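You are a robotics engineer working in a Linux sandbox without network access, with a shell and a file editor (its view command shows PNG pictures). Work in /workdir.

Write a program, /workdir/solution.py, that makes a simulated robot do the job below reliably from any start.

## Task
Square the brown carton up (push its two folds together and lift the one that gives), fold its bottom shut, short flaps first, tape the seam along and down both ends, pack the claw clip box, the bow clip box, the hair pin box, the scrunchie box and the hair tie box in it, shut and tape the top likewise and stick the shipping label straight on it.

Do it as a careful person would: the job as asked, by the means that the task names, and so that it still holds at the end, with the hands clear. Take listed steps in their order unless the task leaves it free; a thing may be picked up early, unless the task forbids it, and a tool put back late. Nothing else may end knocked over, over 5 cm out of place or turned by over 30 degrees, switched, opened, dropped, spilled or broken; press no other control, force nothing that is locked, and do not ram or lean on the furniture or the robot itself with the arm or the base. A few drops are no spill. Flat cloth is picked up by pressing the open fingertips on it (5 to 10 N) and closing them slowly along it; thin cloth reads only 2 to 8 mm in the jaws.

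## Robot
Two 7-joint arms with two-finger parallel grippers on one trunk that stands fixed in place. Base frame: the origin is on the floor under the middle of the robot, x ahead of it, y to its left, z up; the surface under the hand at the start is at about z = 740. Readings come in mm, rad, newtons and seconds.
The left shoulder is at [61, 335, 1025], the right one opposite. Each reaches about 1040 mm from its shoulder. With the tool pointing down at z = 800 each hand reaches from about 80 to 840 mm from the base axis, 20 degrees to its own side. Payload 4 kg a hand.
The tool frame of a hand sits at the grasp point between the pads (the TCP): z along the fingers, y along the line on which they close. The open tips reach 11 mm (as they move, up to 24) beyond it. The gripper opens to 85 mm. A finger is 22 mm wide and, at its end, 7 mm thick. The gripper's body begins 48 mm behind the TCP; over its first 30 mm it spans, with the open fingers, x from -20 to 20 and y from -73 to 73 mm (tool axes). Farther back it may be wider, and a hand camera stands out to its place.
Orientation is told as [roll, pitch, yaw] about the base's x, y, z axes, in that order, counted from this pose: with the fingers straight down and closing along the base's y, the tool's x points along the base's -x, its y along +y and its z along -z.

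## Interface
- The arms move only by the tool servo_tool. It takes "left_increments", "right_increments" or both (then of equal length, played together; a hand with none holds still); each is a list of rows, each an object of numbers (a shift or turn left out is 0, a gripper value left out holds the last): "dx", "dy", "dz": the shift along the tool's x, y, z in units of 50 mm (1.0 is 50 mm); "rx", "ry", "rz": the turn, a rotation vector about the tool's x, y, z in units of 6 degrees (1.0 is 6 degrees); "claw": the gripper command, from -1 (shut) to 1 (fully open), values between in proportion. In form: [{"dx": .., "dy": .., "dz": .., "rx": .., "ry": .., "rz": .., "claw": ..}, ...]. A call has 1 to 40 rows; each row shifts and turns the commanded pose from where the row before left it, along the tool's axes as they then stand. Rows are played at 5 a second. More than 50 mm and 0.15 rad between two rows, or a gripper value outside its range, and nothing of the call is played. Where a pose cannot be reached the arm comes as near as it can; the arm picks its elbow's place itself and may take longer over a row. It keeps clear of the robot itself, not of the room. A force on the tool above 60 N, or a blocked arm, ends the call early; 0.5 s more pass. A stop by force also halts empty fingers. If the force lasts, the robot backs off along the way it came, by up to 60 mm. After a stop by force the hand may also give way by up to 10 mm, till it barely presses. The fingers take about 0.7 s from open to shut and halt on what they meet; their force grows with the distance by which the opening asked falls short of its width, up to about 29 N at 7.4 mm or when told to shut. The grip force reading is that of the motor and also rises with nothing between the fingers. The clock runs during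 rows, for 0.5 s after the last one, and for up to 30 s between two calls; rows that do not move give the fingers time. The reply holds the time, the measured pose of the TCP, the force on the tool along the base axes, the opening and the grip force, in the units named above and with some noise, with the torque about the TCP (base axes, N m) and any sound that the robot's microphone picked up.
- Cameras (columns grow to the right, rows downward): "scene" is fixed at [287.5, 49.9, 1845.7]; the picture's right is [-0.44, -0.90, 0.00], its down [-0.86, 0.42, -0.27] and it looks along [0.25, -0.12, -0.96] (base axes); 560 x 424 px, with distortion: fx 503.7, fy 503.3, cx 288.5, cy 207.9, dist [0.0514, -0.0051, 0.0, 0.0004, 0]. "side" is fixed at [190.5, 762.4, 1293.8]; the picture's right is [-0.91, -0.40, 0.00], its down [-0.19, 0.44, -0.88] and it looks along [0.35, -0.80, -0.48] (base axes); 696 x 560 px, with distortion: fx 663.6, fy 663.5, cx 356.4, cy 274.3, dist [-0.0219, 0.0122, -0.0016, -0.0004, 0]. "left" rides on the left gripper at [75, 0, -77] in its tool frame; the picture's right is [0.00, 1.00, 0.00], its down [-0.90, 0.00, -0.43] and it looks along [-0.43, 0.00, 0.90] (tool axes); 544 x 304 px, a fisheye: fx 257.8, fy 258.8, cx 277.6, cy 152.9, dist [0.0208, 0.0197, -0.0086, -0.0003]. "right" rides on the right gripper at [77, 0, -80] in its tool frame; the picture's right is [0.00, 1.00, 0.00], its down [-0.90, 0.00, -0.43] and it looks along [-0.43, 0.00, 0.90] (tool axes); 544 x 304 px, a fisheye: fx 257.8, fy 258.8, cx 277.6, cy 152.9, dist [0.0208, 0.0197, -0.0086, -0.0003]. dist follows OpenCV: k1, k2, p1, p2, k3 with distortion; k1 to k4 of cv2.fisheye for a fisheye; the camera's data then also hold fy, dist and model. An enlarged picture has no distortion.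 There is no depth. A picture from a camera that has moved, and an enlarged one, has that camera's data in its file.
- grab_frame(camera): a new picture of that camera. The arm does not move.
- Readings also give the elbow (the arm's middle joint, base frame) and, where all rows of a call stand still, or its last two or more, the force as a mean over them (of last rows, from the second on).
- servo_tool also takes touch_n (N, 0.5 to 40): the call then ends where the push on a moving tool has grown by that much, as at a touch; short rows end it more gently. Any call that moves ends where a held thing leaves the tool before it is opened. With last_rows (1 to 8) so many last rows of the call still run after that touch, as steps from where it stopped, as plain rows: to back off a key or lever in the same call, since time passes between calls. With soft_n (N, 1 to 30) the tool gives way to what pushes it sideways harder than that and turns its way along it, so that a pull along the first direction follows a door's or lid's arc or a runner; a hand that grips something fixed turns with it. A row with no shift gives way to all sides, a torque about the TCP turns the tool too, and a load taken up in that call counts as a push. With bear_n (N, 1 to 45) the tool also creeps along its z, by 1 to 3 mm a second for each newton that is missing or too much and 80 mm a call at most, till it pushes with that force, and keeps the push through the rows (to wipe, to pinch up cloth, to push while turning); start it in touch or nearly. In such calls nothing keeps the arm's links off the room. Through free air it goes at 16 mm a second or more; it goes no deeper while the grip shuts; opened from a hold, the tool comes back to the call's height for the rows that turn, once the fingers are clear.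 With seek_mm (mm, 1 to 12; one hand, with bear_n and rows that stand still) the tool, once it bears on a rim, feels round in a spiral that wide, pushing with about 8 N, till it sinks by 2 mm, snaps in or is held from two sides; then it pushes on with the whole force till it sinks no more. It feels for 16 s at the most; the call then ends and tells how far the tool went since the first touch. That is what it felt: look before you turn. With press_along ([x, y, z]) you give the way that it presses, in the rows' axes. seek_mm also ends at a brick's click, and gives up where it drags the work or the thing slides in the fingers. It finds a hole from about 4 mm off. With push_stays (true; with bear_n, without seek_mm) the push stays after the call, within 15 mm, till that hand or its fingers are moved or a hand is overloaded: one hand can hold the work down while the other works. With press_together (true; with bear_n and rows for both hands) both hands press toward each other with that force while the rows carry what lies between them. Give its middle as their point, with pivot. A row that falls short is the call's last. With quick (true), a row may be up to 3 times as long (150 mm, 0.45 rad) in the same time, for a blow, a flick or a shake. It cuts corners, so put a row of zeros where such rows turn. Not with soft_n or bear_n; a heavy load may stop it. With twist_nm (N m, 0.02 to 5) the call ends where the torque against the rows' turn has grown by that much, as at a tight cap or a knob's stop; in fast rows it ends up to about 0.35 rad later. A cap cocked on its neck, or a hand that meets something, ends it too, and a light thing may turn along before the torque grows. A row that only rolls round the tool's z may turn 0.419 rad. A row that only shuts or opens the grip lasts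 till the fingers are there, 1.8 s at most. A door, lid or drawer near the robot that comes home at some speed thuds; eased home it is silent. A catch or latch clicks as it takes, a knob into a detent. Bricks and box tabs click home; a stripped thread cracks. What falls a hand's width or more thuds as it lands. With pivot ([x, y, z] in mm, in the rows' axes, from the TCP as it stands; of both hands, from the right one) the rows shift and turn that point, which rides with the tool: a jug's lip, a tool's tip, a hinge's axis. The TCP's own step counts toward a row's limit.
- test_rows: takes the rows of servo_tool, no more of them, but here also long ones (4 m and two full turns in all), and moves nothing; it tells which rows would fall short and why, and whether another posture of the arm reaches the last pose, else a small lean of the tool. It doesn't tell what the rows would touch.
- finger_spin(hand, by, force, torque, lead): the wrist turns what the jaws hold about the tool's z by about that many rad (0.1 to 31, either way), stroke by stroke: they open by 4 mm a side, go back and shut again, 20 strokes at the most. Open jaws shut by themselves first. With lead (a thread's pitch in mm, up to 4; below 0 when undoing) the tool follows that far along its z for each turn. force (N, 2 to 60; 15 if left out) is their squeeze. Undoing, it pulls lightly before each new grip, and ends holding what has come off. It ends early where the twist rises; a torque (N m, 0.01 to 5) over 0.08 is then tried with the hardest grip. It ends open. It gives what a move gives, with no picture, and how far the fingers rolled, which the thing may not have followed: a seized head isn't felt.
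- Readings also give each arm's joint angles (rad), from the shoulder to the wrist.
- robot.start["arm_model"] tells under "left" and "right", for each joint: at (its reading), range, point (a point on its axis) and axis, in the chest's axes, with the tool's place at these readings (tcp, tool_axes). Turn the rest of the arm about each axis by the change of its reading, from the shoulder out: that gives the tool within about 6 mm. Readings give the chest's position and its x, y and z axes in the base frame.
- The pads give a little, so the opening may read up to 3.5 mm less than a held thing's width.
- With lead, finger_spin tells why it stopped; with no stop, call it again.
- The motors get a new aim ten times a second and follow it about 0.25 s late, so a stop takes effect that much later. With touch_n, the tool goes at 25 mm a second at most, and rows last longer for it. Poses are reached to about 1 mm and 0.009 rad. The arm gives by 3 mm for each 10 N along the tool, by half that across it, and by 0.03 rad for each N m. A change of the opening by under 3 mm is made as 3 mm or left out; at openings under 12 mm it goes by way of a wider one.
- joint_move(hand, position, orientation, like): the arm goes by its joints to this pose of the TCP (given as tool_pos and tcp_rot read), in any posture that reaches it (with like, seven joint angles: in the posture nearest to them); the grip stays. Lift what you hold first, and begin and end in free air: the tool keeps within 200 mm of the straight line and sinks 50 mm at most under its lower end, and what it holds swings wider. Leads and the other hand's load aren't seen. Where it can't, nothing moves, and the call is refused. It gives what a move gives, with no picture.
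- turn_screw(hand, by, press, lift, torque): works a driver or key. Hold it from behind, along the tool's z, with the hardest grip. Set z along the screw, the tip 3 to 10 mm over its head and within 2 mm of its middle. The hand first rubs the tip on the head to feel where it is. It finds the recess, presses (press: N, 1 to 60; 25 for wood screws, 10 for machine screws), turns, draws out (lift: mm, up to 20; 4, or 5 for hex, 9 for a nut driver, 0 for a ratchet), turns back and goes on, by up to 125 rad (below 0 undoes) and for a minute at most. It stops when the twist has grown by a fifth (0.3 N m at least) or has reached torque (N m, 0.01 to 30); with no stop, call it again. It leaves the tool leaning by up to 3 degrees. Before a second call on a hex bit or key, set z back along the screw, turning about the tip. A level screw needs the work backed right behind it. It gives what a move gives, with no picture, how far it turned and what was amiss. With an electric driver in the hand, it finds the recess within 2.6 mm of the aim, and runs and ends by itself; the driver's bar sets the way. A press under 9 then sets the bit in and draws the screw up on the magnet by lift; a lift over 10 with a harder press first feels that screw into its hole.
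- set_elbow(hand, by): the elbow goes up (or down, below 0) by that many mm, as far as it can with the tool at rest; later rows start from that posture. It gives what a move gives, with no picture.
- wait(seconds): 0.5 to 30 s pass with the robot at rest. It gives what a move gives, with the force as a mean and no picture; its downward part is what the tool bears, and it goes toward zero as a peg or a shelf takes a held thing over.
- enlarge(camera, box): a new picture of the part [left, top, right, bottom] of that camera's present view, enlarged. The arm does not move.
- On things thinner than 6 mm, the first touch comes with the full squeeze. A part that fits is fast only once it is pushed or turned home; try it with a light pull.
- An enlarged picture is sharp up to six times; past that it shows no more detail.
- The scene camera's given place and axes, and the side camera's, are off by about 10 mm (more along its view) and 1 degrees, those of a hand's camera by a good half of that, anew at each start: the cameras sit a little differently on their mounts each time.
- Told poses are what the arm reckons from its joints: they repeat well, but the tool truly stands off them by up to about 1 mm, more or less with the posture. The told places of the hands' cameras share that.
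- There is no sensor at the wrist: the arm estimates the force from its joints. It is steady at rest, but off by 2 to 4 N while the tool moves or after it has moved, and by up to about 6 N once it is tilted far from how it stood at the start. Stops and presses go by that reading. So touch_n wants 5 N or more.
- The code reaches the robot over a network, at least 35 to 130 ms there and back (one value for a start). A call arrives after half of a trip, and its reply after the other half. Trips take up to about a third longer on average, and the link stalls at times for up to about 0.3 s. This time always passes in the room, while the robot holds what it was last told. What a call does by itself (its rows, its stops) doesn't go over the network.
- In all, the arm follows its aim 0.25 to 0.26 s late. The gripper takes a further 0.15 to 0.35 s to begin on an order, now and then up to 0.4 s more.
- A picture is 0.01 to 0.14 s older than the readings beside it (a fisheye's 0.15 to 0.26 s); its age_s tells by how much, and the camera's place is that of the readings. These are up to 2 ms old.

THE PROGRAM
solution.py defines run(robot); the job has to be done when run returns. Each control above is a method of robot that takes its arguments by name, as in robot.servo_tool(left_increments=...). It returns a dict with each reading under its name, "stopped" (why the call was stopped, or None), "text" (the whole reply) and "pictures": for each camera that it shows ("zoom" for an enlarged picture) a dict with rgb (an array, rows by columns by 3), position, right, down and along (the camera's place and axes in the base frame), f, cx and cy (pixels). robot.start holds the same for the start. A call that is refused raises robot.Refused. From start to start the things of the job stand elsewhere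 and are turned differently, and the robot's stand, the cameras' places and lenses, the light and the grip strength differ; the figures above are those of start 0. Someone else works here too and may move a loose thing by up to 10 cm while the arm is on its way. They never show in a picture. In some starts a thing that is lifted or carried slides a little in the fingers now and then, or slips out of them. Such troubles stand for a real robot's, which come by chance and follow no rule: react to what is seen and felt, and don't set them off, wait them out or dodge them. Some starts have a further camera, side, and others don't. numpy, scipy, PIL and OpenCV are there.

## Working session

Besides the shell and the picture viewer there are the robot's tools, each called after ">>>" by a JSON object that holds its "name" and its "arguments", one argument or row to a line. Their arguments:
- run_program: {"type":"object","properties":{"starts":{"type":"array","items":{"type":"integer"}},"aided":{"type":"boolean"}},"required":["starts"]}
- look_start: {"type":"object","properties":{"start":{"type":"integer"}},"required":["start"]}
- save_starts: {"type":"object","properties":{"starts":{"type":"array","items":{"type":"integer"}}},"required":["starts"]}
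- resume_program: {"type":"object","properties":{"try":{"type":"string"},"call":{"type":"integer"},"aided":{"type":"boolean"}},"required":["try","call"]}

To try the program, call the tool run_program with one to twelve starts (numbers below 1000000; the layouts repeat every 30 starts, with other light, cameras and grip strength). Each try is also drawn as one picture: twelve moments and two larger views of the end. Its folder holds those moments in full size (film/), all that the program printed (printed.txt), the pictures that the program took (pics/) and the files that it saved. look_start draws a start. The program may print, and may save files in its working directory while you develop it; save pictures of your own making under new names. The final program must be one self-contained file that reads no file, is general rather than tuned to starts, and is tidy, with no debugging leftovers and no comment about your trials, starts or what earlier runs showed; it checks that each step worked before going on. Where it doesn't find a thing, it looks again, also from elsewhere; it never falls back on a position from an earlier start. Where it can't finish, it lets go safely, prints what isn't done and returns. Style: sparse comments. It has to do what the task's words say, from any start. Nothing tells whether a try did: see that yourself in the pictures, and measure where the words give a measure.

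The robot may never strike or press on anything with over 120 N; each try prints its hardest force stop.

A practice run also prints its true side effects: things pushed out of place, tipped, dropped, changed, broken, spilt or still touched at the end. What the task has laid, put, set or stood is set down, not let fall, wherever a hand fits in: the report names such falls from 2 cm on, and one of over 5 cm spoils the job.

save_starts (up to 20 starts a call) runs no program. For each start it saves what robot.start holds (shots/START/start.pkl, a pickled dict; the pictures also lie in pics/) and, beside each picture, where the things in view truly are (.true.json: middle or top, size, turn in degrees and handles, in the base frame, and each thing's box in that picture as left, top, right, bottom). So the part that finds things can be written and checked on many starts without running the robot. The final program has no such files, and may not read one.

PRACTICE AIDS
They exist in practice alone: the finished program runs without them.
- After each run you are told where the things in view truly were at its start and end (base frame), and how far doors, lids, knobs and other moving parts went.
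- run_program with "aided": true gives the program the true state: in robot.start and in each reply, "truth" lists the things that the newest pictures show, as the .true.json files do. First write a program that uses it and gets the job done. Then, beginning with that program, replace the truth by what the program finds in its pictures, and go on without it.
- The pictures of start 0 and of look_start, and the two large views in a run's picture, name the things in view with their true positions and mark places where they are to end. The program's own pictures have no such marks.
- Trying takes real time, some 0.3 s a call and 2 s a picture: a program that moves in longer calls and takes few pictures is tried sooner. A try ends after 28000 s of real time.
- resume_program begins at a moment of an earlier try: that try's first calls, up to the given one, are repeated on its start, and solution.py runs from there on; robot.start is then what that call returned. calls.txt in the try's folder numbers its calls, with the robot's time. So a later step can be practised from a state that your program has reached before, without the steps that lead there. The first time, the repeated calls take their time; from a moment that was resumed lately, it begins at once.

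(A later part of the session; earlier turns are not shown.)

```bash
cd /workdir && cat src/core.py
```

```text
import re
from contextlib import contextmanager

import cv2
import numpy as np
from scipy.optimize import least_squares
from scipy.spatial.transform import Rotation

DEG = np.pi/180
X, Y, Z = np.eye(3)
DOWN = np.diag([-1., 1., -1.])
HANDS = ('left', 'right')
TABLE = 740.
NO_LOAD = np.zeros((0, 4))


class Failed(Exception):
    pass


def V(*a):
    return np.array(a, float)


def norm(v):
    return np.linalg.norm(v, axis=-1)


def unit(v):
    return v/norm(v)[..., None]


def level(v):
    return unit(V(v[0], v[1], 0))


def heading(deg):
    return V(np.cos(deg*DEG), np.sin(deg*DEG), 0)


def bearing(v):
    return np.arctan2(v[1], v[0])/DEG


def across(v):
    return np.cross(Z, v)


def wrap(deg, period=360):
    return (deg+period/2) % period-period/2


def at_height(p, z):
    return V(p[0], p[1], z)


def turn(axis, deg):
    return Rotation.from_rotvec(unit(axis)*deg*DEG).as_matrix()


def placed(points, places, yaws):
    """The points, turned and shifted to each of the places."""
    turns = Rotation.from_rotvec(np.outer(yaws*DEG, Z)).as_matrix()
    return np.einsum('kij,...j->k...i', turns, points)+places.reshape(-1, *[1]*(points.ndim-1), 3)


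def rotvec(R):
    return Rotation.from_matrix(R).as_rotvec()


def frame(z, x):
    z = unit(z)
    x = unit(x-z*(z @ x))
    return np.column_stack([x, np.cross(z, x), z])


def first_good(options, score, good=30):
    """The first option that scores well, or else the best."""
    scored = []
    for option in options:
        scored.append((score(option), option))
        if scored[-1][0] >= good:
            return option
    return max(scored, key=lambda s: s[0])[1]


def balls_at(poses, balls):
    return np.array([np.c_[p+balls[:, :3] @ R.T, balls[:, 3]] for p, R in poses])


def tip_reach(gap):
    return 24.3-57*(1-np.sqrt(1-(gap/114-.103)**2))


def at_tip(tip, R, gap=0.):
    return tip-R[:, 2]*tip_reach(gap), R


def shift(pose, d):
    return pose[0]+d, pose[1]


def steps_between(a, b, step, angle):
    return max(1, int(np.ceil(max(norm(b[0]-a[0])/step, norm(rotvec(a[1].T @ b[1]))/DEG/angle)-1e-6)))


def line(a, b, n):
    w = rotvec(a[1].T @ b[1])
    return [(a[0]+(b[0]-a[0])*k/n, a[1] @ Rotation.from_rotvec(w*k/n).as_matrix()) for k in range(1, n+1)]


def dense(start, ways, step=40., angle=8.):
    """Fills in rows between the given poses, equally many for each hand."""
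    out = {h: [] for h in ways}
    for k in range(max(map(len, ways.values()))):
        ends = {h: (out[h][-1] if out[h] else start[h], w[min(k, len(w)-1)]) for h, w in ways.items()}
        n = max(steps_between(*e, step, angle) for e in ends.values())
        for h, e in ends.items():
            out[h] += line(*e, n)
    return out


class Arm:
    """Kinematics for many postures at once."""
    WRIST = V((0, 0, -309, 58), (0, 0, -215, 50))
    RADII = V(58, 60, 52, 52, 58, 50, 48)
    HAND = V((-10, 0, -108, 47), (0, 42, -65, 30), (0, -42, -65, 30), (84, 0, -102, 21), (58, 0, -157, 35))

    def __init__(self, start, hand):
        m = start['arm_model'][hand]
        origin, axes = V(*start['chest position']), np.array(start['chest axes']).T
        self.zero = V(*m['at'])
        self.low, self.high = np.array(m['range']).T
        self.points = np.array(m['point']) @ axes.T+origin
        self.axes = unit(np.array(m['axis'])) @ axes.T
        self.tcp, self.tool = axes @ m['tcp']+origin, axes @ np.array(m['tool_axes']).T
        self.cross = np.array([np.cross(a, np.eye(3)).T for a in self.axes])
        self.shoulder = self.points[1]
        self.load, self.gap = NO_LOAD, 85.

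    def forward(self, Q):
        d = (Q-self.zero)[:, :, None, None]
        turns = np.eye(3)+np.sin(d)*self.cross+(1-np.cos(d))*(self.cross @ self.cross)
        R, t = np.tile(np.eye(3), (len(Q), 1, 1)), np.zeros((len(Q), 3))
        P, A = [], []
        for i in range(7):
            P.append(R @ self.points[i]+t)
            A.append(R @ self.axes[i])
            R = R @ turns[:, i]
            t = P[-1]-R @ self.points[i]
        return R @ self.tcp+t, R @ self.tool, np.stack(P, 1), np.stack(A, 1)

    def solve(self, Q, pose, rounds):
        """Moves the joints as little as possible, as the arm's own control does."""
        for k in range(rounds+1):
            p, R, P, A = self.forward(Q)
            e = np.c_[(pose[0]-p)/300, rotvec(pose[1] @ R.transpose(0, 2, 1))]
            if k == rounds:
                return Q, norm(e)
            Jt = np.concatenate([np.cross(A, p[:, None]-P)/300, A], 2)
            dq = (Jt @ np.linalg.solve(Jt.transpose(0, 2, 1) @ Jt+1e-3*np.eye(6), e[..., None]))[..., 0]
            dq *= np.minimum(1, .4/(np.abs(dq).max(1, keepdims=True)+1e-9))
            Q = np.clip(Q+dq, self.low, self.high)

    def hand(self):
        return np.r_[[(0, 0, 0, 22+.35*self.gap)], self.HAND, self.load]

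    def balls(self, Q):
        """Middles and radii of balls that cover the links, the fingertips, the hand and its load."""
        p, R, P, _ = self.forward(Q)
        shoulder, elbow, wrist, flange = P[:, 1], P[:, 3], P[:, 5], P[:, 6]
        links = np.stack([.4*shoulder+.6*elbow, elbow, (2*elbow+wrist)/3, (elbow+2*wrist)/3, wrist, (wrist+flange)/2, flange], 1)
        hand = self.hand()
        return np.concatenate([links, p[:, None]+hand[:, :3] @ R.transpose(0, 2, 1)], 1), np.r_[self.RADII, hand[:, 3]]


class Room:
    """What the arms must keep clear of: the table, the wall on its right, and boxes around things."""

    def __init__(self):
        self.wall, self.edge = -500., 200.
        self.boxes, self.balls = {}, NO_LOAD
        self.put('pole', V(-35, 0, 0), 0, (80, 80, 1200))

    def put(self, name, middle, yaw, size):
        self.boxes[name] = at_height(middle, TABLE), turn(Z, yaw), V(size[0]/2, size[1]/2, size[2])

    def drop(self, thing):
        self.boxes = {name: box for name, box in self.boxes.items() if name.split()[0] != thing}

    @contextmanager
    def kept_free(self, balls):
        self.balls = balls
        try:
            yield
        finally:
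            self.balls = NO_LOAD

    def distance(self, P, skip=()):
        d = P[..., 1]-self.wall
        if 'table' not in skip:
            d = np.minimum(d, P[..., 2]-TABLE)
        for name, (middle, R, half) in self.boxes.items():
            if name.split()[0] not in skip:
                o = np.abs((P-middle) @ R)-half
                d = np.minimum(d, norm(np.maximum(o, 0))+np.minimum(o.max(-1), 0))
        for ball in self.balls:
            d = np.minimum(d, norm(P-ball[:3])-ball[3])
        return d


class Bot:
    """Moves the arms along poses, each a place and a rotation matrix."""

    def __init__(self, robot):
        self.robot, self.last = robot, robot.start
        self.arm = {h: Arm(robot.start, h) for h in HANDS}
        self.room = Room()
        self.random = np.random.default_rng(0)
        self.aim = {h: self.pose(h) for h in HANDS}
        self.heard, self.carrying = '', set()

    def call(self, name, **args):
        reply = getattr(self.robot, name)(**args)
        if 'left_tool_pos' in reply:
            self.last = reply
            for h in HANDS:
                self.arm[h].gap = self.gap(h)
        self.heard += ' '.join(row for row in reply['text'].split('\n') if row.startswith('heard'))
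        return reply

    def pose(self, h):
        return V(*self.last[h+'_tool_pos']), Rotation.from_euler('xyz', self.last[h+'_tcp_rot']).as_matrix() @ DOWN

    def joints(self, h):
        return V(*self.last[h+'_joint angles'])

    def force(self, h):
        return V(*self.last[h+'_wrist_force'])

    def gap(self, h):
        return self.last[h+'_finger_gap']

    def lag(self, h):
        """How far the tool stands off its aim, which grows with the force on it."""
        return self.pose(h)[0]-self.aim[h][0]

    def wait(self, seconds):
        self.call('wait', seconds=seconds)

    def rows(self, h, path, gap):
        rows, (p, R) = [], self.aim[h]
        for q, S in path:
            values = np.r_[R.T @ (q-p)/50, rotvec(R.T @ S)/DEG/6]
            rows.append(dict(zip(('dx', 'dy', 'dz', 'rx', 'ry', 'rz'), values.tolist())))
            p, R = q, S
        if gap is not None:
            rows[0]['claw'] = float(np.clip(gap/42.5-1, -1, 1))
        return rows

    def rows_off_wall(self, path):
        arm, Q = self.arm['right'], self.joints('right')[None]
        for k, pose in enumerate(path):
            Q, _ = arm.solve(Q, pose, 2)
            if arm.balls(Q)[0][0, 1, 1] < self.room.wall+68:
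                return k
        return len(path)

    def play(self, paths, gaps, **options):
        """Plays the rows; tells whether an expected touch ended them."""
        done, total = 0, len(next(iter(paths.values())))
        while done < total:
            n = min(40, total-done)
            if 'right' in paths and self.rows_off_wall(paths['right'][done:done+n]) < n:
                self.call('set_elbow', hand='right', by=300)
                n = max(self.rows_off_wall(paths['right'][done:done+n]), min(n, 3))
            part = {h: p[done:done+n] for h, p in paths.items()}
            increments = {h+'_increments': self.rows(h, p, gaps.get(h)) for h, p in part.items()}
            reply = self.call('servo_tool', **increments, **options)
            done += n
            short = [row for row in reply['text'].split('\n') if 'out of reach' in row]
            trouble = reply['stopped'] or (short and short[0])
            for h, p in part.items():
                self.aim[h] = self.pose(h) if trouble else p[-1]
            if trouble:
                if 'as much as was asked' in trouble:
                    return True
                if 'left the tool' in trouble and not any(h+' hand' in trouble for h in self.carrying):
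                    row = done-n+int(re.search(r'\d+', trouble)[0])
                    return self.play(dense(self.aim, {h: p[row-1:] for h, p in paths.items()}), gaps, **options)
                raise Failed(trouble)
        return False

    def go(self, h, *poses, step=40., angle=8., gap=None, **options):
        return self.play(dense(self.aim, {h: poses}, step, angle), {h: gap}, **options)

    def both(self, *pairs, step=40., angle=8., **options):
        ways = {h: [pair[i] for pair in pairs] for i, h in enumerate(HANDS)}
        return self.play(dense(self.aim, ways, step, angle), {}, **options)

    def nudge(self, h, d, **options):
        return self.go(h, shift(self.aim[h], d), **options)

    def grip(self, h, gap):
        self.play({h: [self.aim[h]]*6}, {h: gap})

    def clearance(self, h, Q, touch, alone):
        """With touch, the hand is at work: it may meet the table and the things named."""
        B, r = self.arm[h].balls(Q)
        free = self.room.distance(B)-r
        if touch is not None:
            free[:, 5:7] = self.room.distance(B[:, 5:7], touch)-r[5:7]
            free[:, 7] = 1e3
            free[:, 8:] = self.room.distance(B[:, 8:], ('table', *touch))-r[8:]+15
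        for side, arm in self.arm.items():
            trunk = np.linspace(at_height(arm.shoulder, 700), arm.shoulder, 6)
            free[:, 3:] = np.minimum(free[:, 3:], norm(B[:, 3:, None]-trunk).min(2)-r[3:]-55)
            if side != h and not alone:
                other, radii = arm.balls(self.joints(side)[None])
                free = np.minimum(free, (norm(B[:, :, None]-other[0])-radii).min(2)-r+15)
        return free.min(1)

    def hand_room(self, poses):
        """How near the gripper comes to anything but the table and the carton."""
        B = balls_at(poses, Arm.HAND)
        return (self.room.distance(B[..., :3], ('table', 'carton'))-B[..., 3]).min()

    def follow(self, h, Q, start, route, touch=None, alone=False):
        """Where each posture ends on this route, and its least margin on the way."""
        arm, margin = self.arm[h], np.full(len(Q), 1e3)
        for pose in dense({h: start}, {h: route}, 50, 10)[h]:
            Q, miss = arm.solve(Q, pose, 3)
            joint = np.minimum(Q-arm.low, arm.high-Q).min(1)*250
            margin = np.minimum.reduce([margin, joint, self.clearance(h, Q, touch, alone), 100-miss*2e4])
        return Q, margin

    def postures(self, h, route, touch, alone):
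        seeds = self.random.uniform((-1.8, 0, -2, .5, -2.8, -1.9, -2.9), (1.8, 1.9, 2, 2.4, 2.8, 1.9, 2.9), (128, 7))
        seeds[0] = self.joints(h)
        Q, miss = self.arm[h].solve(seeds, route[0], 25)
        Q = Q[np.argsort(miss)[:max(1, np.sum(miss < 2e-3))]]
        return Q, self.follow(h, Q, route[0], route, touch, alone)[1]

    def ease(self, h, route, touch=('carton',), alone=True):
        """The margin that the best posture keeps on this route."""
        return self.postures(h, route, touch, alone)[1].max()

    def directly(self, h, route, touch=('carton',), alone=False):
        """The margin kept by going to the route in a straight line and along it."""
        q, there = self.follow(h, self.joints(h)[None], self.aim[h], route[:1])
        return min(there[0]+10, self.follow(h, q, route[0], route, touch, alone)[1][0])

    def choose(self, h, routes, touch=('carton',)):
        """A route that the arm can take as it stands, or else the easiest."""
        route = first_good(routes, lambda r: self.directly(h, r, touch), 25)
        return route if self.directly(h, route, touch) >= 25 else first_good(routes, lambda r: self.ease(h, r, touch, False))

    def swing(self, h, A, B):
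        """The margin kept by going from postures to postures by the joints."""
        return np.min([self.clearance(h, A+(B-A)*k, None, False) for k in np.linspace(.05, 1, 24)], 0)

    def go_round(self, h, goals):
        arm, here = self.arm[h], self.joints(h)
        goals = goals[self.random.integers(len(goals), size=300)]
        Q = np.clip((here+goals)/2+self.random.normal(0, .4, goals.shape), arm.low+.15, arm.high-.15)
        margin = np.minimum(self.swing(h, here, Q), self.swing(h, Q, goals))
        places, turns = arm.forward(Q)[:2]
        for i in np.argsort(3*np.abs(Q-here).max(1)-np.minimum(margin, 40))[:12]:
            if margin[i] > 5 and self.jump(h, (places[i], turns[i]), Q[i]):
                return

    def ladder(self, h, pose):
        """Poses above this one, from the lowest in which the hand is well clear of all things down to itself."""
        poses, balls = [], self.arm[h].hand()
        for z in range(0, 181, 30):
            poses.insert(0, shift(pose, z*Z))
            if (self.room.distance(poses[0][0]+balls[:, :3] @ pose[1].T)-balls[:, 3]).min() > 45:
                break
        return poses

    def stage(self, h, route, gap=None, touch=('carton',), alone=False):
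        """Goes to the route's first pose, in a posture that is good for all of it."""
        first, pace = route[0], dict(step=25, angle=5) if len(self.arm[h].load) else {}
        best = self.directly(h, route, touch, alone)
        if best < 25:
            here = self.joints(h)[None]
            self.go(h, first_good(self.ladder(h, self.aim[h]), lambda p: self.follow(h, here, self.aim[h], [p], touch)[1][0], 5), **pace)
            enough = min(25, self.ease(h, route, touch, alone)-8)
            route = [first_good(self.ladder(h, first), lambda p: self.ease(h, [p]+route, touch, alone), enough)]+route
            best = self.change_posture(h, route, touch, alone)
        self.go(h, route[0], first, gap=gap, **pace)
        return best

    def change_posture(self, h, route, touch, alone):
        for detours in (2, 1, 0):
            here, best = self.joints(h), self.directly(h, route, touch, alone)
            if best >= 25:
                return best
            Q, along = self.postures(h, route, touch, alone)
            margin, enough = np.minimum(along, self.swing(h, here, Q)), min(15, along.max()-10)
            for i in np.argsort(3*np.abs(Q-here).max(1)-np.minimum(margin, 55))[:8]:
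                if margin[i] > max(best+8, enough if detours else -10) and self.jump(h, route[0], Q[i]):
                    return margin[i]
            if best >= (enough if detours else -10) and best >= -10:
                return best
            if detours:
                self.go_round(h, Q[along > min(along.max()-10, 30)])
        raise Failed(f'the {h} arm has no clear way')

    def stage_both(self, pairs, gap):
        for i, h in enumerate(HANDS):
            self.stage(h, [pair[i] for pair in pairs], gap, alone=True)

    def ease_both(self, pairs):
        return min(self.ease(h, [pair[i] for pair in pairs]) for i, h in enumerate(HANDS))

    def park(self, h, gap=None):
        place = V(430, 330 if h == 'left' else max(-400, self.room.wall+215), 1110)
        poses = [(place, frame(-Z, heading(yaw))) for yaw in (0, 60, -60, 120, -120)]
        self.stage(h, [max(poses, key=lambda pose: min(self.directly(h, [pose]), 40))], gap)

    def jump(self, h, pose, like):
        angles = Rotation.from_matrix(pose[1] @ DOWN.T).as_euler('xyz')
        try:
            reply = self.call('joint_move', hand=h, position=pose[0].tolist(), orientation=angles.tolist(), like=like.tolist())
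        except self.robot.Refused:
            return False
        self.aim[h] = self.pose(h)
        if reply['stopped']:
            raise Failed(reply['stopped'])
        return True
```

```bash
cd /workdir && cat src/geo.py src/cam.py
```

```text
LONG, SHORT, HIGH, FLAP, FLAT = 213.5, 153.5, 95., 73., 357.
TOP_UPSIDE_DOWN, TOP_UPRIGHT = TABLE+FLAP+HIGH+1, TABLE+HIGH
GUN_AXIS, LABEL_HEIGHT, TRAY_FLOOR = TABLE+29, TABLE+75, TABLE+4
BOXES = {'claw clip box': V(85, 46, 34), 'bow clip box': V(80, 50, 26), 'hair pin box': V(70, 36, 20),
         'scrunchie box': V(54, 54, 34), 'hair tie box': V(75, 40, 28)}
# Two stacks in the middle, clear of the short flaps' swing: how far aside, at what height, and whether held by its length.
PACKING = {'claw clip box': (-27, TABLE+4), 'bow clip box': (-28, TABLE+38), 'hair pin box': (38, TABLE+7.5, True),
           'scrunchie box': (42, TABLE+27.5), 'hair tie box': (-4, TABLE+64)}


def lean(n, r, deg):
    """Fingers toward n, the hand standing back along r by deg, its camera on the outer side."""
    c, s = np.cos(deg*DEG), np.sin(deg*DEG)
    return frame(n*c-r*s, -n*s-r*c)


def touching(point, normal, R, gap=0.):
    """The pose in which the fingertips just meet a face."""
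    return at_tip(point+normal*(10*abs(R[:, 0] @ normal)+(gap/2+6)*abs(R[:, 1] @ normal)), R, gap)


def on_flap(hinge, inward, angle, R, out=55):
    c, s = np.cos(angle*DEG), np.sin(angle*DEG)
    normal = Z*s-inward*c
    return touching(hinge+out*(Z*c+inward*s)+2*normal, normal, R)


def lifted(pair, height):
    return [shift(pose, height*Z) for pose in pair]


STANCES = [(side, outward) for outward in (0, 10, 20) for side in (1, -1)]


def beside_fold(u, side, outward):
    return turn(u, -outward) @ frame(-Z, side*across(u))


def at_folds(fold, u, stance, angle, press, height=0.):
    """Both hands on the flat carton's folds while the right one rises by angle.

    They start leaning outward, so that the edges of their tips push between the two layers.
    """
    v, upright = across(u), beside_fold(u, *stance)
    fold = fold+Z*stance[1]*.17
    diagonal = (210+147*np.cos(angle*DEG))*u+147*np.sin(angle*DEG)*Z
    back = np.interp(angle, (60, 90), (15, 38))
    over = turn(v, np.interp(angle, (24, 50, 90), (15, -12, -21)))
    left, right = turn(v, -back) @ upright, over @ upright
    depth = np.interp(angle, (24, 50), (1.5-height, 12))
    return [at_tip(fold+(press-7)*u+(7*np.sin(back*DEG)+np.interp(angle, (24, 50), (height, 1.2)))*Z, left),
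            at_tip(fold+diagonal+5*Z+7*over @ u-press*unit(diagonal)+depth*right[:, 2], right)]


def at_right_wall(fold, u, angle, stance):
    c, s = np.cos(angle*DEG), np.sin(angle*DEG)
    return at_tip(fold+(216+max(147*c, 127*c))*u+(127*s+3)*Z, beside_fold(u, *stance))


def turning(start, end, h, tilt, slope, side):
    """One hand's poses that come to an end wall, carry the carton from start to end, and leave it.

    Start and end hold a place, the long axis and a roll: 0 lying, 90 bottom up, 180 lying again, 270 upright.
    """
    (a, u, roll), (b, w, next_roll) = start, end

    def pose(k, half, raised=0.):
        rolled = (next_roll-roll)*k
        axis = turn(Z, wrap(bearing(w)-bearing(u))*k) @ u
        bottom = turn(axis, -roll-rolled) @ -across(axis)
        height = (HIGH/2+FLAP*(bottom[2] > 0))*abs(bottom[2])+(SHORT/2+1.75)*norm(bottom[:2])
        middle = at_height(a+(b-a)*k, TABLE+height+raised)-20*(next_roll == 270)*bottom
        n = axis if h == 'left' else -axis
        return touching(middle-n*half, -n, lean(n, turn(axis, tilt-rolled) @ Z, slope) @ turn(Z, side), 56)

    def over(k):
        return shift(pose(k, 150), Z*(1000-pose(k, 150)[0][2]))

    hold, lift = LONG/2-3.25, 1.5+7*(next_roll != roll)
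    return ([over(0), pose(0, 135), pose(0, 118)],
            [pose(0, hold)]+[pose(k, hold, lift) for k in np.linspace(0, 1, 19)]+[pose(1, hold, -1)],
            [pose(1, 113), pose(1, 135), over(1)])


def at_short_flaps(place, t, top, angle):
    return [on_flap(at_height(place, top-6)-n*LONG/2, n, angle, lean(n, Z, np.interp(angle, (20, 90), (92, 72)))) for n in (-t, t)]


def at_long_flaps(place, t, top, angle, slope):
    g, slope, out = across(t), np.interp(angle, (0, 80), (72, slope)), np.interp(angle, (30, 80), (55, 46))
    return [on_flap(at_height(place, top-2)-n*SHORT/2, n, angle, lean(n, Z, slope), out) for n in (-g, g)]


def in_long_flaps(place, t, top, angle):
    g = across(t)
    return [on_flap(at_height(place, top-2)+n*SHORT/2, n, angle, lean(-n, Z, 75), 58) for n in (g, -g)]


def on_seam(place, t, top):
    return at_tip(at_height(place+30*t, top), frame(-Z, t), 50)


def beside_seam(place, t, top):
    g = across(t)
    return at_tip(at_height(place+10*t-58*g, top+4), turn(g, -15) @ frame(lean(g, Z, 55)[:, 2], t))


def gun_grip(slant, reach=181., depth=3.):
    """The tool's pose in the gun's axes, which stand at the roller: x from the handle, z along the roller."""
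    return V(-reach, 30, depth), frame(X*np.sin(slant*DEG)-Z*np.cos(slant*DEG), X)


SAGGED = gun_grip(38, 194)


def gun_balls(grip):
    """Balls that cover the gun, in the tool's axes."""
    balls = V((0, 0, 0, 28), (-108, 58, 0, 56), (-275, 30, 0, 25))
    return np.c_[(balls[:, :3]-grip[0]) @ grip[1], balls[:, 3]]


def holding_gun(roller, axes, grip):
    return roller+axes @ grip[0], axes @ grip[1]


def hanging(t, tilt):
    return frame(across(t), -(Z*np.cos(tilt*DEG)+t*np.sin(tilt*DEG)))


# Places of the roller: along the seam, above the top, and the gun's tilt.
TAPE_START = (-160, 0, 0), (-150, -45, 0), (-130, -45, 0)
TAPE_FIRST_END = (-109, -45, 0), (-110, -2, 0), (-116, 10, 0), (-112, 18, 0), (-100, 18, 0), (-100, 7.5, 0), (-45, 7.5, 0)
TAPE_TOP = (20, 7.5, 10), (95, 8, 40)
TAPE_FAR_END = (104, 8, 50), (112, 13, 52), (124, 8, 57), (126, -14, 62), (108, -16, 62), (108, -60, 62)
TAPE_LEAVE = (150, -58, 44), (155, 60, 25), (60, 70, 0)
TAPE_PASS = TAPE_START, TAPE_FIRST_END, TAPE_TOP, TAPE_FAR_END, TAPE_LEAVE


def taping(place, t, top, grip, *stretches):
    return [holding_gun(at_height(place+a*t, top+z), hanging(t, tilt), grip) for s in stretches for a, z, tilt in s]


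def before_taping(place, t, top, grip):
    return holding_gun(at_height(place-120*t+110*across(t), top+60), hanging(t, 0), grip)


def label_pinch(side):
    """The tool's pose in the label's axes (x toward its far end, z up), pointing side degrees to the right of x."""
    d = heading(-side)
    return at_tip(V(-33, min(side, 45)*12/45, 0), frame(d, across(d)))


def project(c, P):
    d = np.asarray(P, float)-c['position']
    x, y, z = d @ c['right'], d @ c['down'], d @ c['along']
    k = c.get('dist')
    if c.get('model') == 'fisheye':
        r = np.hypot(x, y)+1e-9
        t = np.arctan2(r, z)
        m = t*(1+k[0]*t**2+k[1]*t**4+k[2]*t**6+k[3]*t**8)/r
        x, y = x*m, y*m
    else:
        x, y = x/z, y/z
        if k is not None:
            r2 = x*x+y*y
            m = 1+k[0]*r2+k[1]*r2**2+k[4]*r2**3
            x, y = x*m+2*k[2]*x*y+k[3]*(r2+2*x*x), y*m+k[2]*(r2+2*y*y)+2*k[3]*x*y
    return np.stack([c['f']*x+c['cx'], c.get('fy', c['f'])*y+c['cy']], -1)


def rays(c, uv):
    uv = np.asarray(uv, float)
    K = np.array([[c['f'], 0, c['cx']], [0, c.get('fy', c['f']), c['cy']], [0, 0, 1]])
    undistort = cv2.fisheye.undistortPoints if c.get('model') == 'fisheye' else cv2.undistortPoints
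    n = undistort(uv.reshape(-1, 1, 2), K, np.asarray(c.get('dist', np.zeros(5)), float)).reshape(-1, 2)
    return unit(n[:, :1]*c['right']+n[:, 1:]*c['down']+c['along']).reshape(uv.shape[:-1]+(3,))


def on_plane(c, uv, z):
    d = rays(c, uv)
    return c['position']+d*((z-c['position'][2])/d[..., 2])[..., None]


def viewpoint(target, along, distance, up):
    """The tool pose whose camera looks at the target, with up at the picture's top."""
    R = frame(along, up) @ turn(Y, 25.5)
    return target-unit(along)*distance-R @ V(76, 0, -78), R
```

```bash
cd /workdir && cat src/job.py
```

```text
class Job(Eyes):
    def attempt(self, step, *args, times=3):
        for left in reversed(range(times)):
            try:
                return step(*args)
            except Failed as trouble:
                print(f'{step.__name__}: {trouble}')
                self.let_go()
                if not left:
                    raise

    def let_go(self):
        self.carrying.clear()
        if self.gun_taken and self.gap('left') < 10:
            self.gun_taken, self.arm['left'].load = False, NO_LOAD
        for h in HANDS:
            if h == 'left' and self.gun_taken:
                self.withdraw_gun()
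                continue
            p, R = self.aim[h] = self.pose(h)
            if p[2] < 1000:
                self.grip(h, min(85, self.gap(h)+12))
                self.go(h, (p-40*R[:, 2]+10*Z, R), step=10)
                self.nudge(h, Z*max(0, 1000-self.aim[h][0][2]), step=25)
        if self.gun_taken:
            self.put_gun_back()
        for h in HANDS:
            self.park(h, 85)

    # Squaring up

    def make_room(self):
        """Slides the flat carton until it lies across the robot's front and a finger fits beside each fold."""
        rim = V(*[(a, b, 5) for a in np.linspace(-FLAT/2, FLAT/2, 13) for b in np.linspace(-118, 118, 9)
                  if abs(a) == FLAT/2 or abs(b) == 118])
        fingers = V(*[(a, b, 5) for a in (-FLAT/2-23, FLAT/2+23) for b in (-11, 0, 11)])
        steps = np.arange(-96, 97, 6)
        moves = V(*[(x, y, yaw) for x in steps for y in steps for yaw in range(-102, -77, 4)])

        def room(points, shifts, yaws):
            return self.room.distance(placed(points, middle+shifts, yaws), ('table', 'carton')).min(1)

        for _ in range(4):
            middle, u = self.see_flat()
            yaw = bearing(u)
            if abs(yaw+90) < 15 and room(fingers, 0*Z[None], V(yaw))[0] > 2 and middle[0] > self.room.edge+110:
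                return middle-FLAT/2*u, u
            shifts, yaws = moves*(1, 1, 0), moves[:, 2]
            margin = np.minimum.reduce([room(fingers, shifts, yaws)-8, room(rim, shifts, yaws)-3,
                                        room(rim, shifts/2, (yaws+yaw)/2)+5, middle[0]+shifts[:, 0]-self.room.edge-125])
            best = np.argmax(20*np.minimum(margin, 0)+np.minimum(margin, 20)-.2*norm(shifts)-np.abs(yaws+90))
            press = [at_tip(middle+z*Z, frame(-Z, across(u)), 80) for z in (150, 20, 3)]
            goal = at_tip(middle+shifts[best]+3*Z, frame(-Z, across(heading(yaws[best]))), 80)
            self.park('left')
            self.stage('right', press+[goal], 80)
            self.go('right', press[1])
            self.go('right', press[2], step=4)
            self.go('right', goal, step=5, angle=2)
            self.place, self.axis = middle+shifts[best], heading(yaws[best])
            self.nudge('right', 150*Z, step=25)
        raise Failed('no room beside the folds')

    def push_folds(self):
        fold, u = self.make_room()

        def opening(stance, slide):
            angles = [*range(28, 50, 2), *range(50, 93, 3), *range(88, 46, -4)]
            slid = np.maximum.accumulate(np.interp(angles, (42, 80), (0, slide)))
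            path = [at_folds(fold+s*u, u, stance, a, np.interp(a, (26, 50), (14, 2))) for a, s in zip(angles, slid)]
            away = [shift(path[-1][0], 5*Z-12*u), shift(path[-1][1], 40*u-8*Z)]
            return path+[away, lifted(away, 110)]

        def route(i, stance):
            return [pair[i] for pair in [at_folds(fold, u, stance, 0, -7, z) for z in (130, 0)]+opening(stance, slide)]

        def both_at(*how):
            return [at_folds(fold, u, stance, *how)[i] for i, stance in enumerate(stances)]

        def span():
            return norm(np.subtract(*[p+R[:, 2]*tip_reach(0) for p, R in map(self.pose, HANDS)]))

        slide = first_good(range(0, 111, 10), lambda s: self.hand_room([p[0] for p in opening((1, 0), s)[15:-2]]), 3)
        stances = [first_good(STANCES, lambda s: self.ease(h, route(i, s)), 15) for i, h in enumerate(HANDS)]
        pairs = list(zip(route(0, stances[0]), route(1, stances[1])))
        self.stage_both(pairs, 0)
        self.see_near('brown carton', *HANDS)
        self.both(both_at(0, -7, 18))
        if self.both(both_at(0, -7, 1.5), step=4, touch_n=12):
            raise Failed('a finger met something beside the fold')
        for height, press in ((-1.2, 26), (0, 30), (-2, 31)):
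            self.both(both_at(0, -7, height), both_at(0, 9, height), both_at(6, 9, height), both_at(6, press, height), step=3)
            flat = span()
            self.both(*[both_at(a, np.interp(a, (14, 26), (press, 14)), height) for a in range(7, 27)])
            if span() < flat-4:
                break
            self.both(both_at(10, 9, height), both_at(0, 5, height), step=5)
        else:
            raise Failed('the folds do not give')
        self.opened = True
        self.both(*pairs[2:-2])
        self.both(pairs[-2], step=8)
        self.both(pairs[-1])
        self.place, self.axis = fold+(slide+105)*u, u

    def set_creases(self, angle):
        """Bends the walls past square and holds them there, since card springs back."""
        u, v = self.axis, across(self.axis)
        fold = self.place-105*u

        def holding(aside, gap, out):
            d = turn(Z, aside) @ v
            spot = self.place-out*v
            return [touching(spot+k, Z, lean(d, Z, 52), gap) for k in (170*Z-60*d, 35*Z-45*d, 12*Z, -1.5*Z)]

        def pushing(stance):
            path = [at_right_wall(fold, u, a, stance) for a in (*np.arange(max(26, angle-14), 130, 4), 131)]
            return [shift(path[0], 15*u+120*Z), shift(path[0], 15*u)]+path

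        way = first_good(((0, 70, 107), (20, 50, 103), (35, 40, 99)), lambda w: self.ease('left', holding(*w)), 15)
        stance = first_good(STANCES, lambda s: self.ease('right', pushing(s)), 15)
        hold, push = holding(*way), pushing(stance)
        self.stage('left', hold, way[1])
        self.go('left', *hold[1:3], step=25)
        self.go('left', hold[3], step=4)
        self.stage('right', push, 0)
        self.go('right', push[1], step=25)
        self.go('right', *push[2:])
        self.wait(20)
        self.go('right', *[at_right_wall(fold, u, a, stance) for a in range(128, 60, -5)])
        self.nudge('right', 20*u, step=8)
        self.go('left', hold[2], step=6)
        self.go('left', hold[1], hold[0])
        self.nudge('right', 130*Z)

    def square_up(self):
        for _ in range(6):
            angle = self.see_lying() if self.opened else 0
            if angle > 84:
                return
            if angle < 18:
                self.push_folds()
            else:
                self.set_creases(angle)
        raise Failed('the carton does not stay square')

    # Turning

    def roominess(self, h, poses, spots, yaws, skip=(), load=NO_LOAD):
        """For each spot and yaw of the carton, the margin that wrist and hand keep in poses given in its axes."""
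        balls = np.r_[Arm.WRIST, Arm.HAND, load]
        P = placed(balls_at(poses, balls)[..., :3], spots, yaws)
        reach = norm(P[:, :, 0]-self.arm[h].shoulder)
        free = self.room.distance(P, ('table', 'carton', *skip))-balls[:, 3]+15*(np.arange(len(balls)) > 1)
        return np.minimum.reduce([free.min((1, 2)), reach.min(1)-250, 720-reach.max(1)])

    def work_place(self):
        """The spot and the heading of the seam that leave most room for all the work."""
        x, y, yaws = V(*[(x, y, a) for x in range(400, 581, 10) for y in range(-160, 101, 10) for a in range(36, 61, 4)]).T
        spots, here = np.c_[x, y, 0*x], TABLE*Z
        around = V(*[(x, y, TABLE+12) for x in np.linspace(-130, 130, 7) for y in np.linspace(-145, 145, 7) if np.hypot(x, y) < 165])
        margins = [self.room.distance(spots[:, None]+around, ('table', 'carton')).min(1)+20, x-self.room.edge-95, y-self.room.wall-490]
        tops = TOP_UPSIDE_DOWN, TOP_UPRIGHT
        margins += [self.roominess('left', taping(here, X, top, SAGGED, *TAPE_PASS), spots, yaws, ('gun',), gun_balls(SAGGED)) for top in tops]
        flaps = [pair for top in tops for a in (-18, 45, 95) for pair in (at_short_flaps(here, X, top, a), at_long_flaps(here, X, top, a, 62))]
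        for i, h in enumerate(HANDS):
            rolling = sum(turning((here, -Y, 180), (here, -Y, 270), h, 45, 35, 180), [])
            margins += [self.roominess(h, [pair[i] for pair in flaps], spots, yaws), self.roominess(h, rolling[::3], spots, 0*yaws)]
        cost = np.exp(-np.array(margins)/15).sum(0)+1e-4*norm(spots-V(490, -50, 0))
        return spots[cost.argmin()]+here, heading(yaws[cost.argmin()])

    def turn_carton(self, place, axis, roll):
        """Takes the carton between both hands by its end walls."""
        start, end = (self.place, self.axis, self.roll), (place, axis, roll)
        if roll == self.roll:
            options = [(tilt, slope, 0) for slope in (60, 70, 45) for tilt in (15, -25, 0, 35)]
        else:
            options = [(tilt, slope, 180) for slope in (27, 35, 20, 45) for tilt in (45, 35, 57)]
        routes = [turning(start, end, h, *first_good(options, lambda o: self.ease(h, sum(turning(start, end, h, *o), []))))
                  for h in HANDS]
        come, carry, leave = [list(zip(*part)) for part in zip(*routes)]
        self.stage_both(come+carry+leave, 56)
        self.see_near('brown carton', *HANDS)
        self.both(come[1])
        self.both(come[2], step=10)
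        self.both(carry[0], step=3)
        self.both(*carry[1:-1], step=12)
        self.both(carry[-1], step=3)
        if roll != self.roll:
            self.long_flaps = self.short_flaps = 0
        self.place, self.axis, self.roll = end
        self.both(leave[0], step=3)
        self.both(leave[1], step=12)
        self.both(leave[2])
        self.see_carton()

    def turn_to(self, roll):
        spot, seam = self.work_place()
        while self.roll < roll:
            ready = abs(wrap(bearing(self.axis)+90)) < 18 and norm(self.place-spot) < 70
            self.turn_carton(spot, -Y, self.roll+90*ready)
        if self.axis @ -seam < np.cos(5*DEG) or norm(self.place-spot) > 15:
            self.turn_carton(spot, -seam, roll)

    # Flaps

    def bend_flaps(self, paths, seconds):
        """Both hands bend two opposite flaps at once, so that the carton stays where it is, and crease them."""

        def outline(path):
            return [lifted(path[0], 45), *path[::5], path[-1], path[len(path)//2], lifted(path[len(path)//2], 70)]

        path = first_good(paths, lambda p: self.ease_both(outline(p)), 15)
        self.stage_both(outline(path), 0)
        self.see_near('brown carton', *HANDS)
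        self.both(path[0], step=12)
        stuck = self.both(*path[1:], touch_n=25)
        if not stuck:
            self.wait(seconds)
            self.both(*path[:len(path)//2:-2])
        self.both(lifted([self.aim[h] for h in HANDS], 70), step=15)
        if stuck:
            raise Failed('something is in the way of the flaps')

    def fold_short_flaps(self):
        """Creased this far, they spring back no higher than level."""
        self.see_carton()
        where = self.place, -self.axis, self.top()
        self.bend_flaps([[at_short_flaps(*where, a) for a in range(-18, 153, 5)]], 12)
        self.short_flaps = 90

    def fold_long_flaps(self):
        self.see_carton()
        where = self.place, -self.axis, self.top()
        self.bend_flaps([[at_long_flaps(*where, a, slope) for a in range(round(self.long_flaps)-30, 96, 4)] for slope in (55, 62)], 6)
        self.long_flaps = 51

    def spread_long_flaps(self):
        """Makes room for the hand inside."""
        self.see_carton()
        where = self.place, -self.axis, self.top()
        self.bend_flaps([[in_long_flaps(*where, a) for a in range(-12, 61, 4)]], 2)
        self.long_flaps = -30

    def hold_seam(self):
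        self.see_carton()
        where = self.place, -self.axis, self.top()
        seam = on_seam(*where)
        self.park('left')
        passing = [before_taping(*where, SAGGED)]+taping(*where, SAGGED, TAPE_START[:1], TAPE_FIRST_END[3::3])
        self.stage('right', [shift(seam, 110*Z), seam, beside_seam(*where)], 50)
        with self.room.kept_free(balls_at(passing, np.r_[Arm.WRIST, Arm.HAND, gun_balls(SAGGED)]).reshape(-1, 4)):
            print('light hold', int(self.directly('right', [seam])), explain(self, 'right', [seam]))
        self.see_near('brown carton', 'right')
        self.go('right', shift(seam, 60*Z))
        self.go('right', shift(seam, -7*Z), step=4)
        self.long_flaps = 90
        self.note_carton()

    # Taping

    def take_gun(self):
        """Lifted in a light grip, the gun tips until its handle bears on the hand, and then sits firmly."""
        roller, axes = self.see_gun()

        def route(slant):
            pick = holding_gun(roller, axes, gun_grip(slant, 186))
            return [shift(pick, 110*Z), pick, shift(pick, 190*np.sin((38-slant)*DEG)*Z), shift(pick, 190*Z)]

        slant = first_good((20, 16, 12, 8, 4), lambda s: self.ease('left', route(s), ('gun',)), 15)
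        above, pick, tipped, high = route(slant)
        self.gun_rest = shift(pick, -6*axes[:, 0])
        self.stage('left', [above, pick, high], 55, ('gun',))
        self.go('left', shift(pick, 45*Z))
        self.see_near('blue tape gun', 'left')
        if self.go('left', pick, step=8, touch_n=12):
            raise Failed('the hand met something on its way to the gun')
        self.grip('left', 20.5)
        if not 19 < self.gap('left') < 27:
            raise Failed('the handle is not between the fingers')
        self.gun_taken, self.in_hand = True, SAGGED
        self.room.drop('gun')
        self.note_grip()
        print('light grip', self.gap('left'), self.last.get('left_grip_force'))
        self.go('left', tipped, step=4)
        self.grip('left', 0)
        self.carrying.add('left')
        self.go('left', high, step=15)
        self.see_near('blue tape gun', 'left')

    def withdraw_gun(self):
        p, R = self.aim['left'] = self.pose('left')
        roller = p-R @ self.in_hand[1].T @ self.in_hand[0]
        if roller[2] < self.top()+40 and norm((roller-self.place)[:2]) < 200:
            if roller[2] < self.top()+5:
                self.nudge('left', 30*self.axis*np.sign((roller-self.place) @ self.axis), step=6)
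            self.nudge('left', Z*(self.top()+60-roller[2]), step=12)

    def put_gun_back(self):
        self.stage('left', [shift(self.gun_rest, 190*Z), self.gun_rest], None, ('gun', 'leaflet'))
        self.go('left', shift(self.gun_rest, 120*Z), step=20)
        self.go('left', shift(self.gun_rest, Z), step=6)
        self.carrying.discard('left')
        self.grip('left', 50)
        self.gun_taken, self.arm['left'].load = False, NO_LOAD
        self.note_gun(*self.gun)
        self.nudge('left', 40*Z, step=10)
        self.nudge('left', 150*Z)

    def run_tape(self):
        where = self.place, -self.axis, self.top()

        def poses(*stretches):
            return taping(*where, self.in_hand, *stretches)

        self.stage('left', [before_taping(*where, self.in_hand)]+poses(*TAPE_PASS), None, ('carton', 'gun'), True)
        self.see_grip()
        self.go('left', *poses(TAPE_START), step=15)
        self.heard = ''
        self.go('left', *poses(TAPE_FIRST_END), step=3.5)
        if 'rip' not in self.heard:
            raise Failed('the tape did not take')
        aside = beside_seam(*where)
        self.nudge('right', 25*Z, step=6)
        self.go('right', shift(aside, 25*Z), step=10, gap=0)
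        self.go('right', shift(aside, -8*Z), step=4)
        self.go('left', *poses(TAPE_TOP), step=5)
        self.go('left', *poses(TAPE_FAR_END), step=3)
        for tilt in range(50, 17, -4):
            self.go('left', *poses([(107+(62-tilt)*.15, -60, tilt)]), step=4, angle=2)
            if 'snap' in self.heard:
                break
        else:
            raise Failed('the tape was not cut')
        self.go('left', *poses([(150, -60, tilt)]), step=5)
        self.go('left', *poses(TAPE_LEAVE[1:]), step=20, angle=5)
        self.nudge('right', 30*Z, step=10)
        self.nudge('right', 90*Z+30*across(self.axis))

    def tape_seam(self):
        self.hold_seam()
        try:
            self.take_gun()
            self.run_tape()
        except Failed:
            self.long_flaps = 51
            raise
        self.put_gun_back()
        self.see_carton()
        self.see_tape()

    # Packing

    def pack(self, name, aside, floor, lengthwise=False):
        """Sets a box down aside from the carton's middle, at the height floor."""
        self.park('left')
        self.see_carton('right')
        middle, along = self.see_box(name)
        length, width, height = BOXES[name]
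        span, hold = (length if lengthwise else width), min(height-8, 17)
        inward = -np.sign(aside)*across(-self.axis)
        outward = middle-at_height(self.arm['right'].shoulder, middle[2])
        tilt = turn(across(outward), -np.interp(norm(outward), (660, 740), (0, 9)))

        def route(x):
            R = tilt @ lean(-x, Z, 85)
            pick = at_tip(at_height(middle, TRAY_FLOOR+height-hold), R, span)
            slope = 90+np.arcsin(R[:, 2] @ x)/DEG
            rest = at_tip(at_height(self.place-abs(aside)*inward, floor+height-hold), lean(-inward, Z, slope), span)
            above = shift(pick, -90*R[:, 2])
            high = at_height(above[0]-unit(outward)*np.interp(norm(outward), (600, 740), (0, 70)), 970), R
            return [above, pick, above, high, (at_height(rest[0], 970), rest[1]), rest]

        x = across(along) if lengthwise else along
        _, pick, above, high, over, rest = path = self.choose('right', [route(x), route(-x)], ('carton', 'tray'))
        self.stage('right', path, span+11, ('carton', 'tray'))
        self.go('right', shift(pick, -(hold+12)*pick[1][:, 2]))
        self.see_near(name, 'right')
        if self.go('right', pick, step=5, touch_n=12):
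            raise Failed(f'the hand met something on its way to the {name}')
        self.grip('right', span-5)
        if abs(self.gap('right')-span+1) > 3:
            raise Failed(f'the {name} is not between the fingers')
        self.nudge('right', 30*Z, step=8)
        self.go('right', above, high, over, step=25)
        if abs(self.gap('right')-span+1) > 3:
            raise Failed(f'the {name} has left the fingers')
        self.see_near(name, 'right')
        self.go('right', rest, step=5, touch_n=12)
        self.grip('right', span+8)
        self.nudge('right', -25*rest[1][:, 2], step=6)
        self.go('right', over, step=20)
        self.see_near(name, 'right')

    # Labelling

    def stick_label(self):
        middle, along = self.see_label()

        def held(side, origin, axes):
            p, R = label_pinch(side)
            return origin+axes @ p, axes @ R

        def taking(side):
            pinch = held(side, middle, frame(Z, along))
            before = shift(pinch, -60*pinch[1][:, 2])
            return [shift(before, 130*Z), before, pinch, shift(pinch, 50*(Z-along)), shift(pinch, 200*Z-70*along)]

        def goal(t):
            return at_height(self.place+39*across(t), self.top())

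        def laying(side, t):
            axes = turn(across(t), 25) @ frame(Z, t)
            low = held(side, goal(t)+22*Z-33*t+33*axes[:, 0], axes)
            out = shift(low, -35*low[1][:, 2])
            return [shift(low, 100*Z), shift(low, 35*Z), low, out, shift(out, 90*Z)]

        def dab(a, z):
            return at_tip(goal(t)+a*t+z*Z, frame(-Z, t), 34)

        ways = [(side, yaw) for yaw in (bearing(-self.axis), 60, 70, 80, 90) for side in (35, 50, 65, 80)]
        side, yaw = first_good(ways, lambda w: min(self.ease('left', taking(w[0])), self.ease('left', laying(w[0], heading(w[1])))), 15)
        print("light label", side, yaw, int(self.ease("left", taking(side))), int(self.ease("left", laying(side, heading(yaw)))))
        if yaw != ways[0][1]:
            self.turn_carton(self.place, -heading(yaw), 270)
        t = -self.axis
        take, lay = taking(side), laying(side, t)
        self.stage('left', take, 30)
        self.go('left', take[1])
        self.see_near('shipping label', 'left')
        if self.go('left', take[2], step=8, touch_n=12):
            raise Failed('the hand met something on its way to the label')
        self.grip('left', 0)
        self.go('left', take[3], step=4)
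        self.go('left', take[4], step=20)
        self.stage('left', lay)
        self.see_near('shipping label', 'left')
        self.go('left', lay[1], step=15)
        self.see_near('shipping label', 'left')
        self.go('left', lay[2], step=5)
        self.stage('right', [dab(38, 90), dab(38, 0), dab(-40, 0)], 34, alone=True)
        self.go('right', dab(38, 15))
        self.go('right', dab(38, -4), step=4)
        self.go('right', dab(38, 5), dab(22, 5), dab(22, -4), step=4)
        self.grip('left', 14)
        self.go('left', lay[3], step=5)
        self.go('left', lay[4])
        self.park('left')
        for a, b in ((22, 5), (5, -12), (-12, -27), (-27, -40), (-40, 41)):
            self.go('right', dab(a, 12), dab(b, 12), dab(b, -4), step=4)
        self.go('right', dab(41, 90), step=20)
        self.see_carton()

    def steps(self):
        return [('find the things', self.survey),
                ('square the carton up', self.square_up),
                ('turn it bottom up', self.turn_to, 90),
                ('fold the short bottom flaps', self.fold_short_flaps),
                ('fold the long bottom flaps', self.fold_long_flaps),
                ('tape the bottom', self.tape_seam),
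                ('stand it upright', self.turn_to, 270),
                ('spread the top flaps', self.spread_long_flaps),
                *[('pack the '+name, self.pack, name, *place) for name, place in PACKING.items()],
                ('fold the short top flaps', self.fold_short_flaps),
                ('fold the long top flaps', self.fold_long_flaps),
                ('tape the top', self.tape_seam),
                ('stick the label on', self.stick_label),
                ('clear the hands', self.let_go)]

    def work(self):
        steps = self.steps()
        while steps:
            try:
                self.attempt(*steps[0][1:])
            except Failed:
                print('Not done:', ', '.join(step[0] for step in steps))
                return
            steps.pop(0)


def run(robot):
    Job(robot).work()
```

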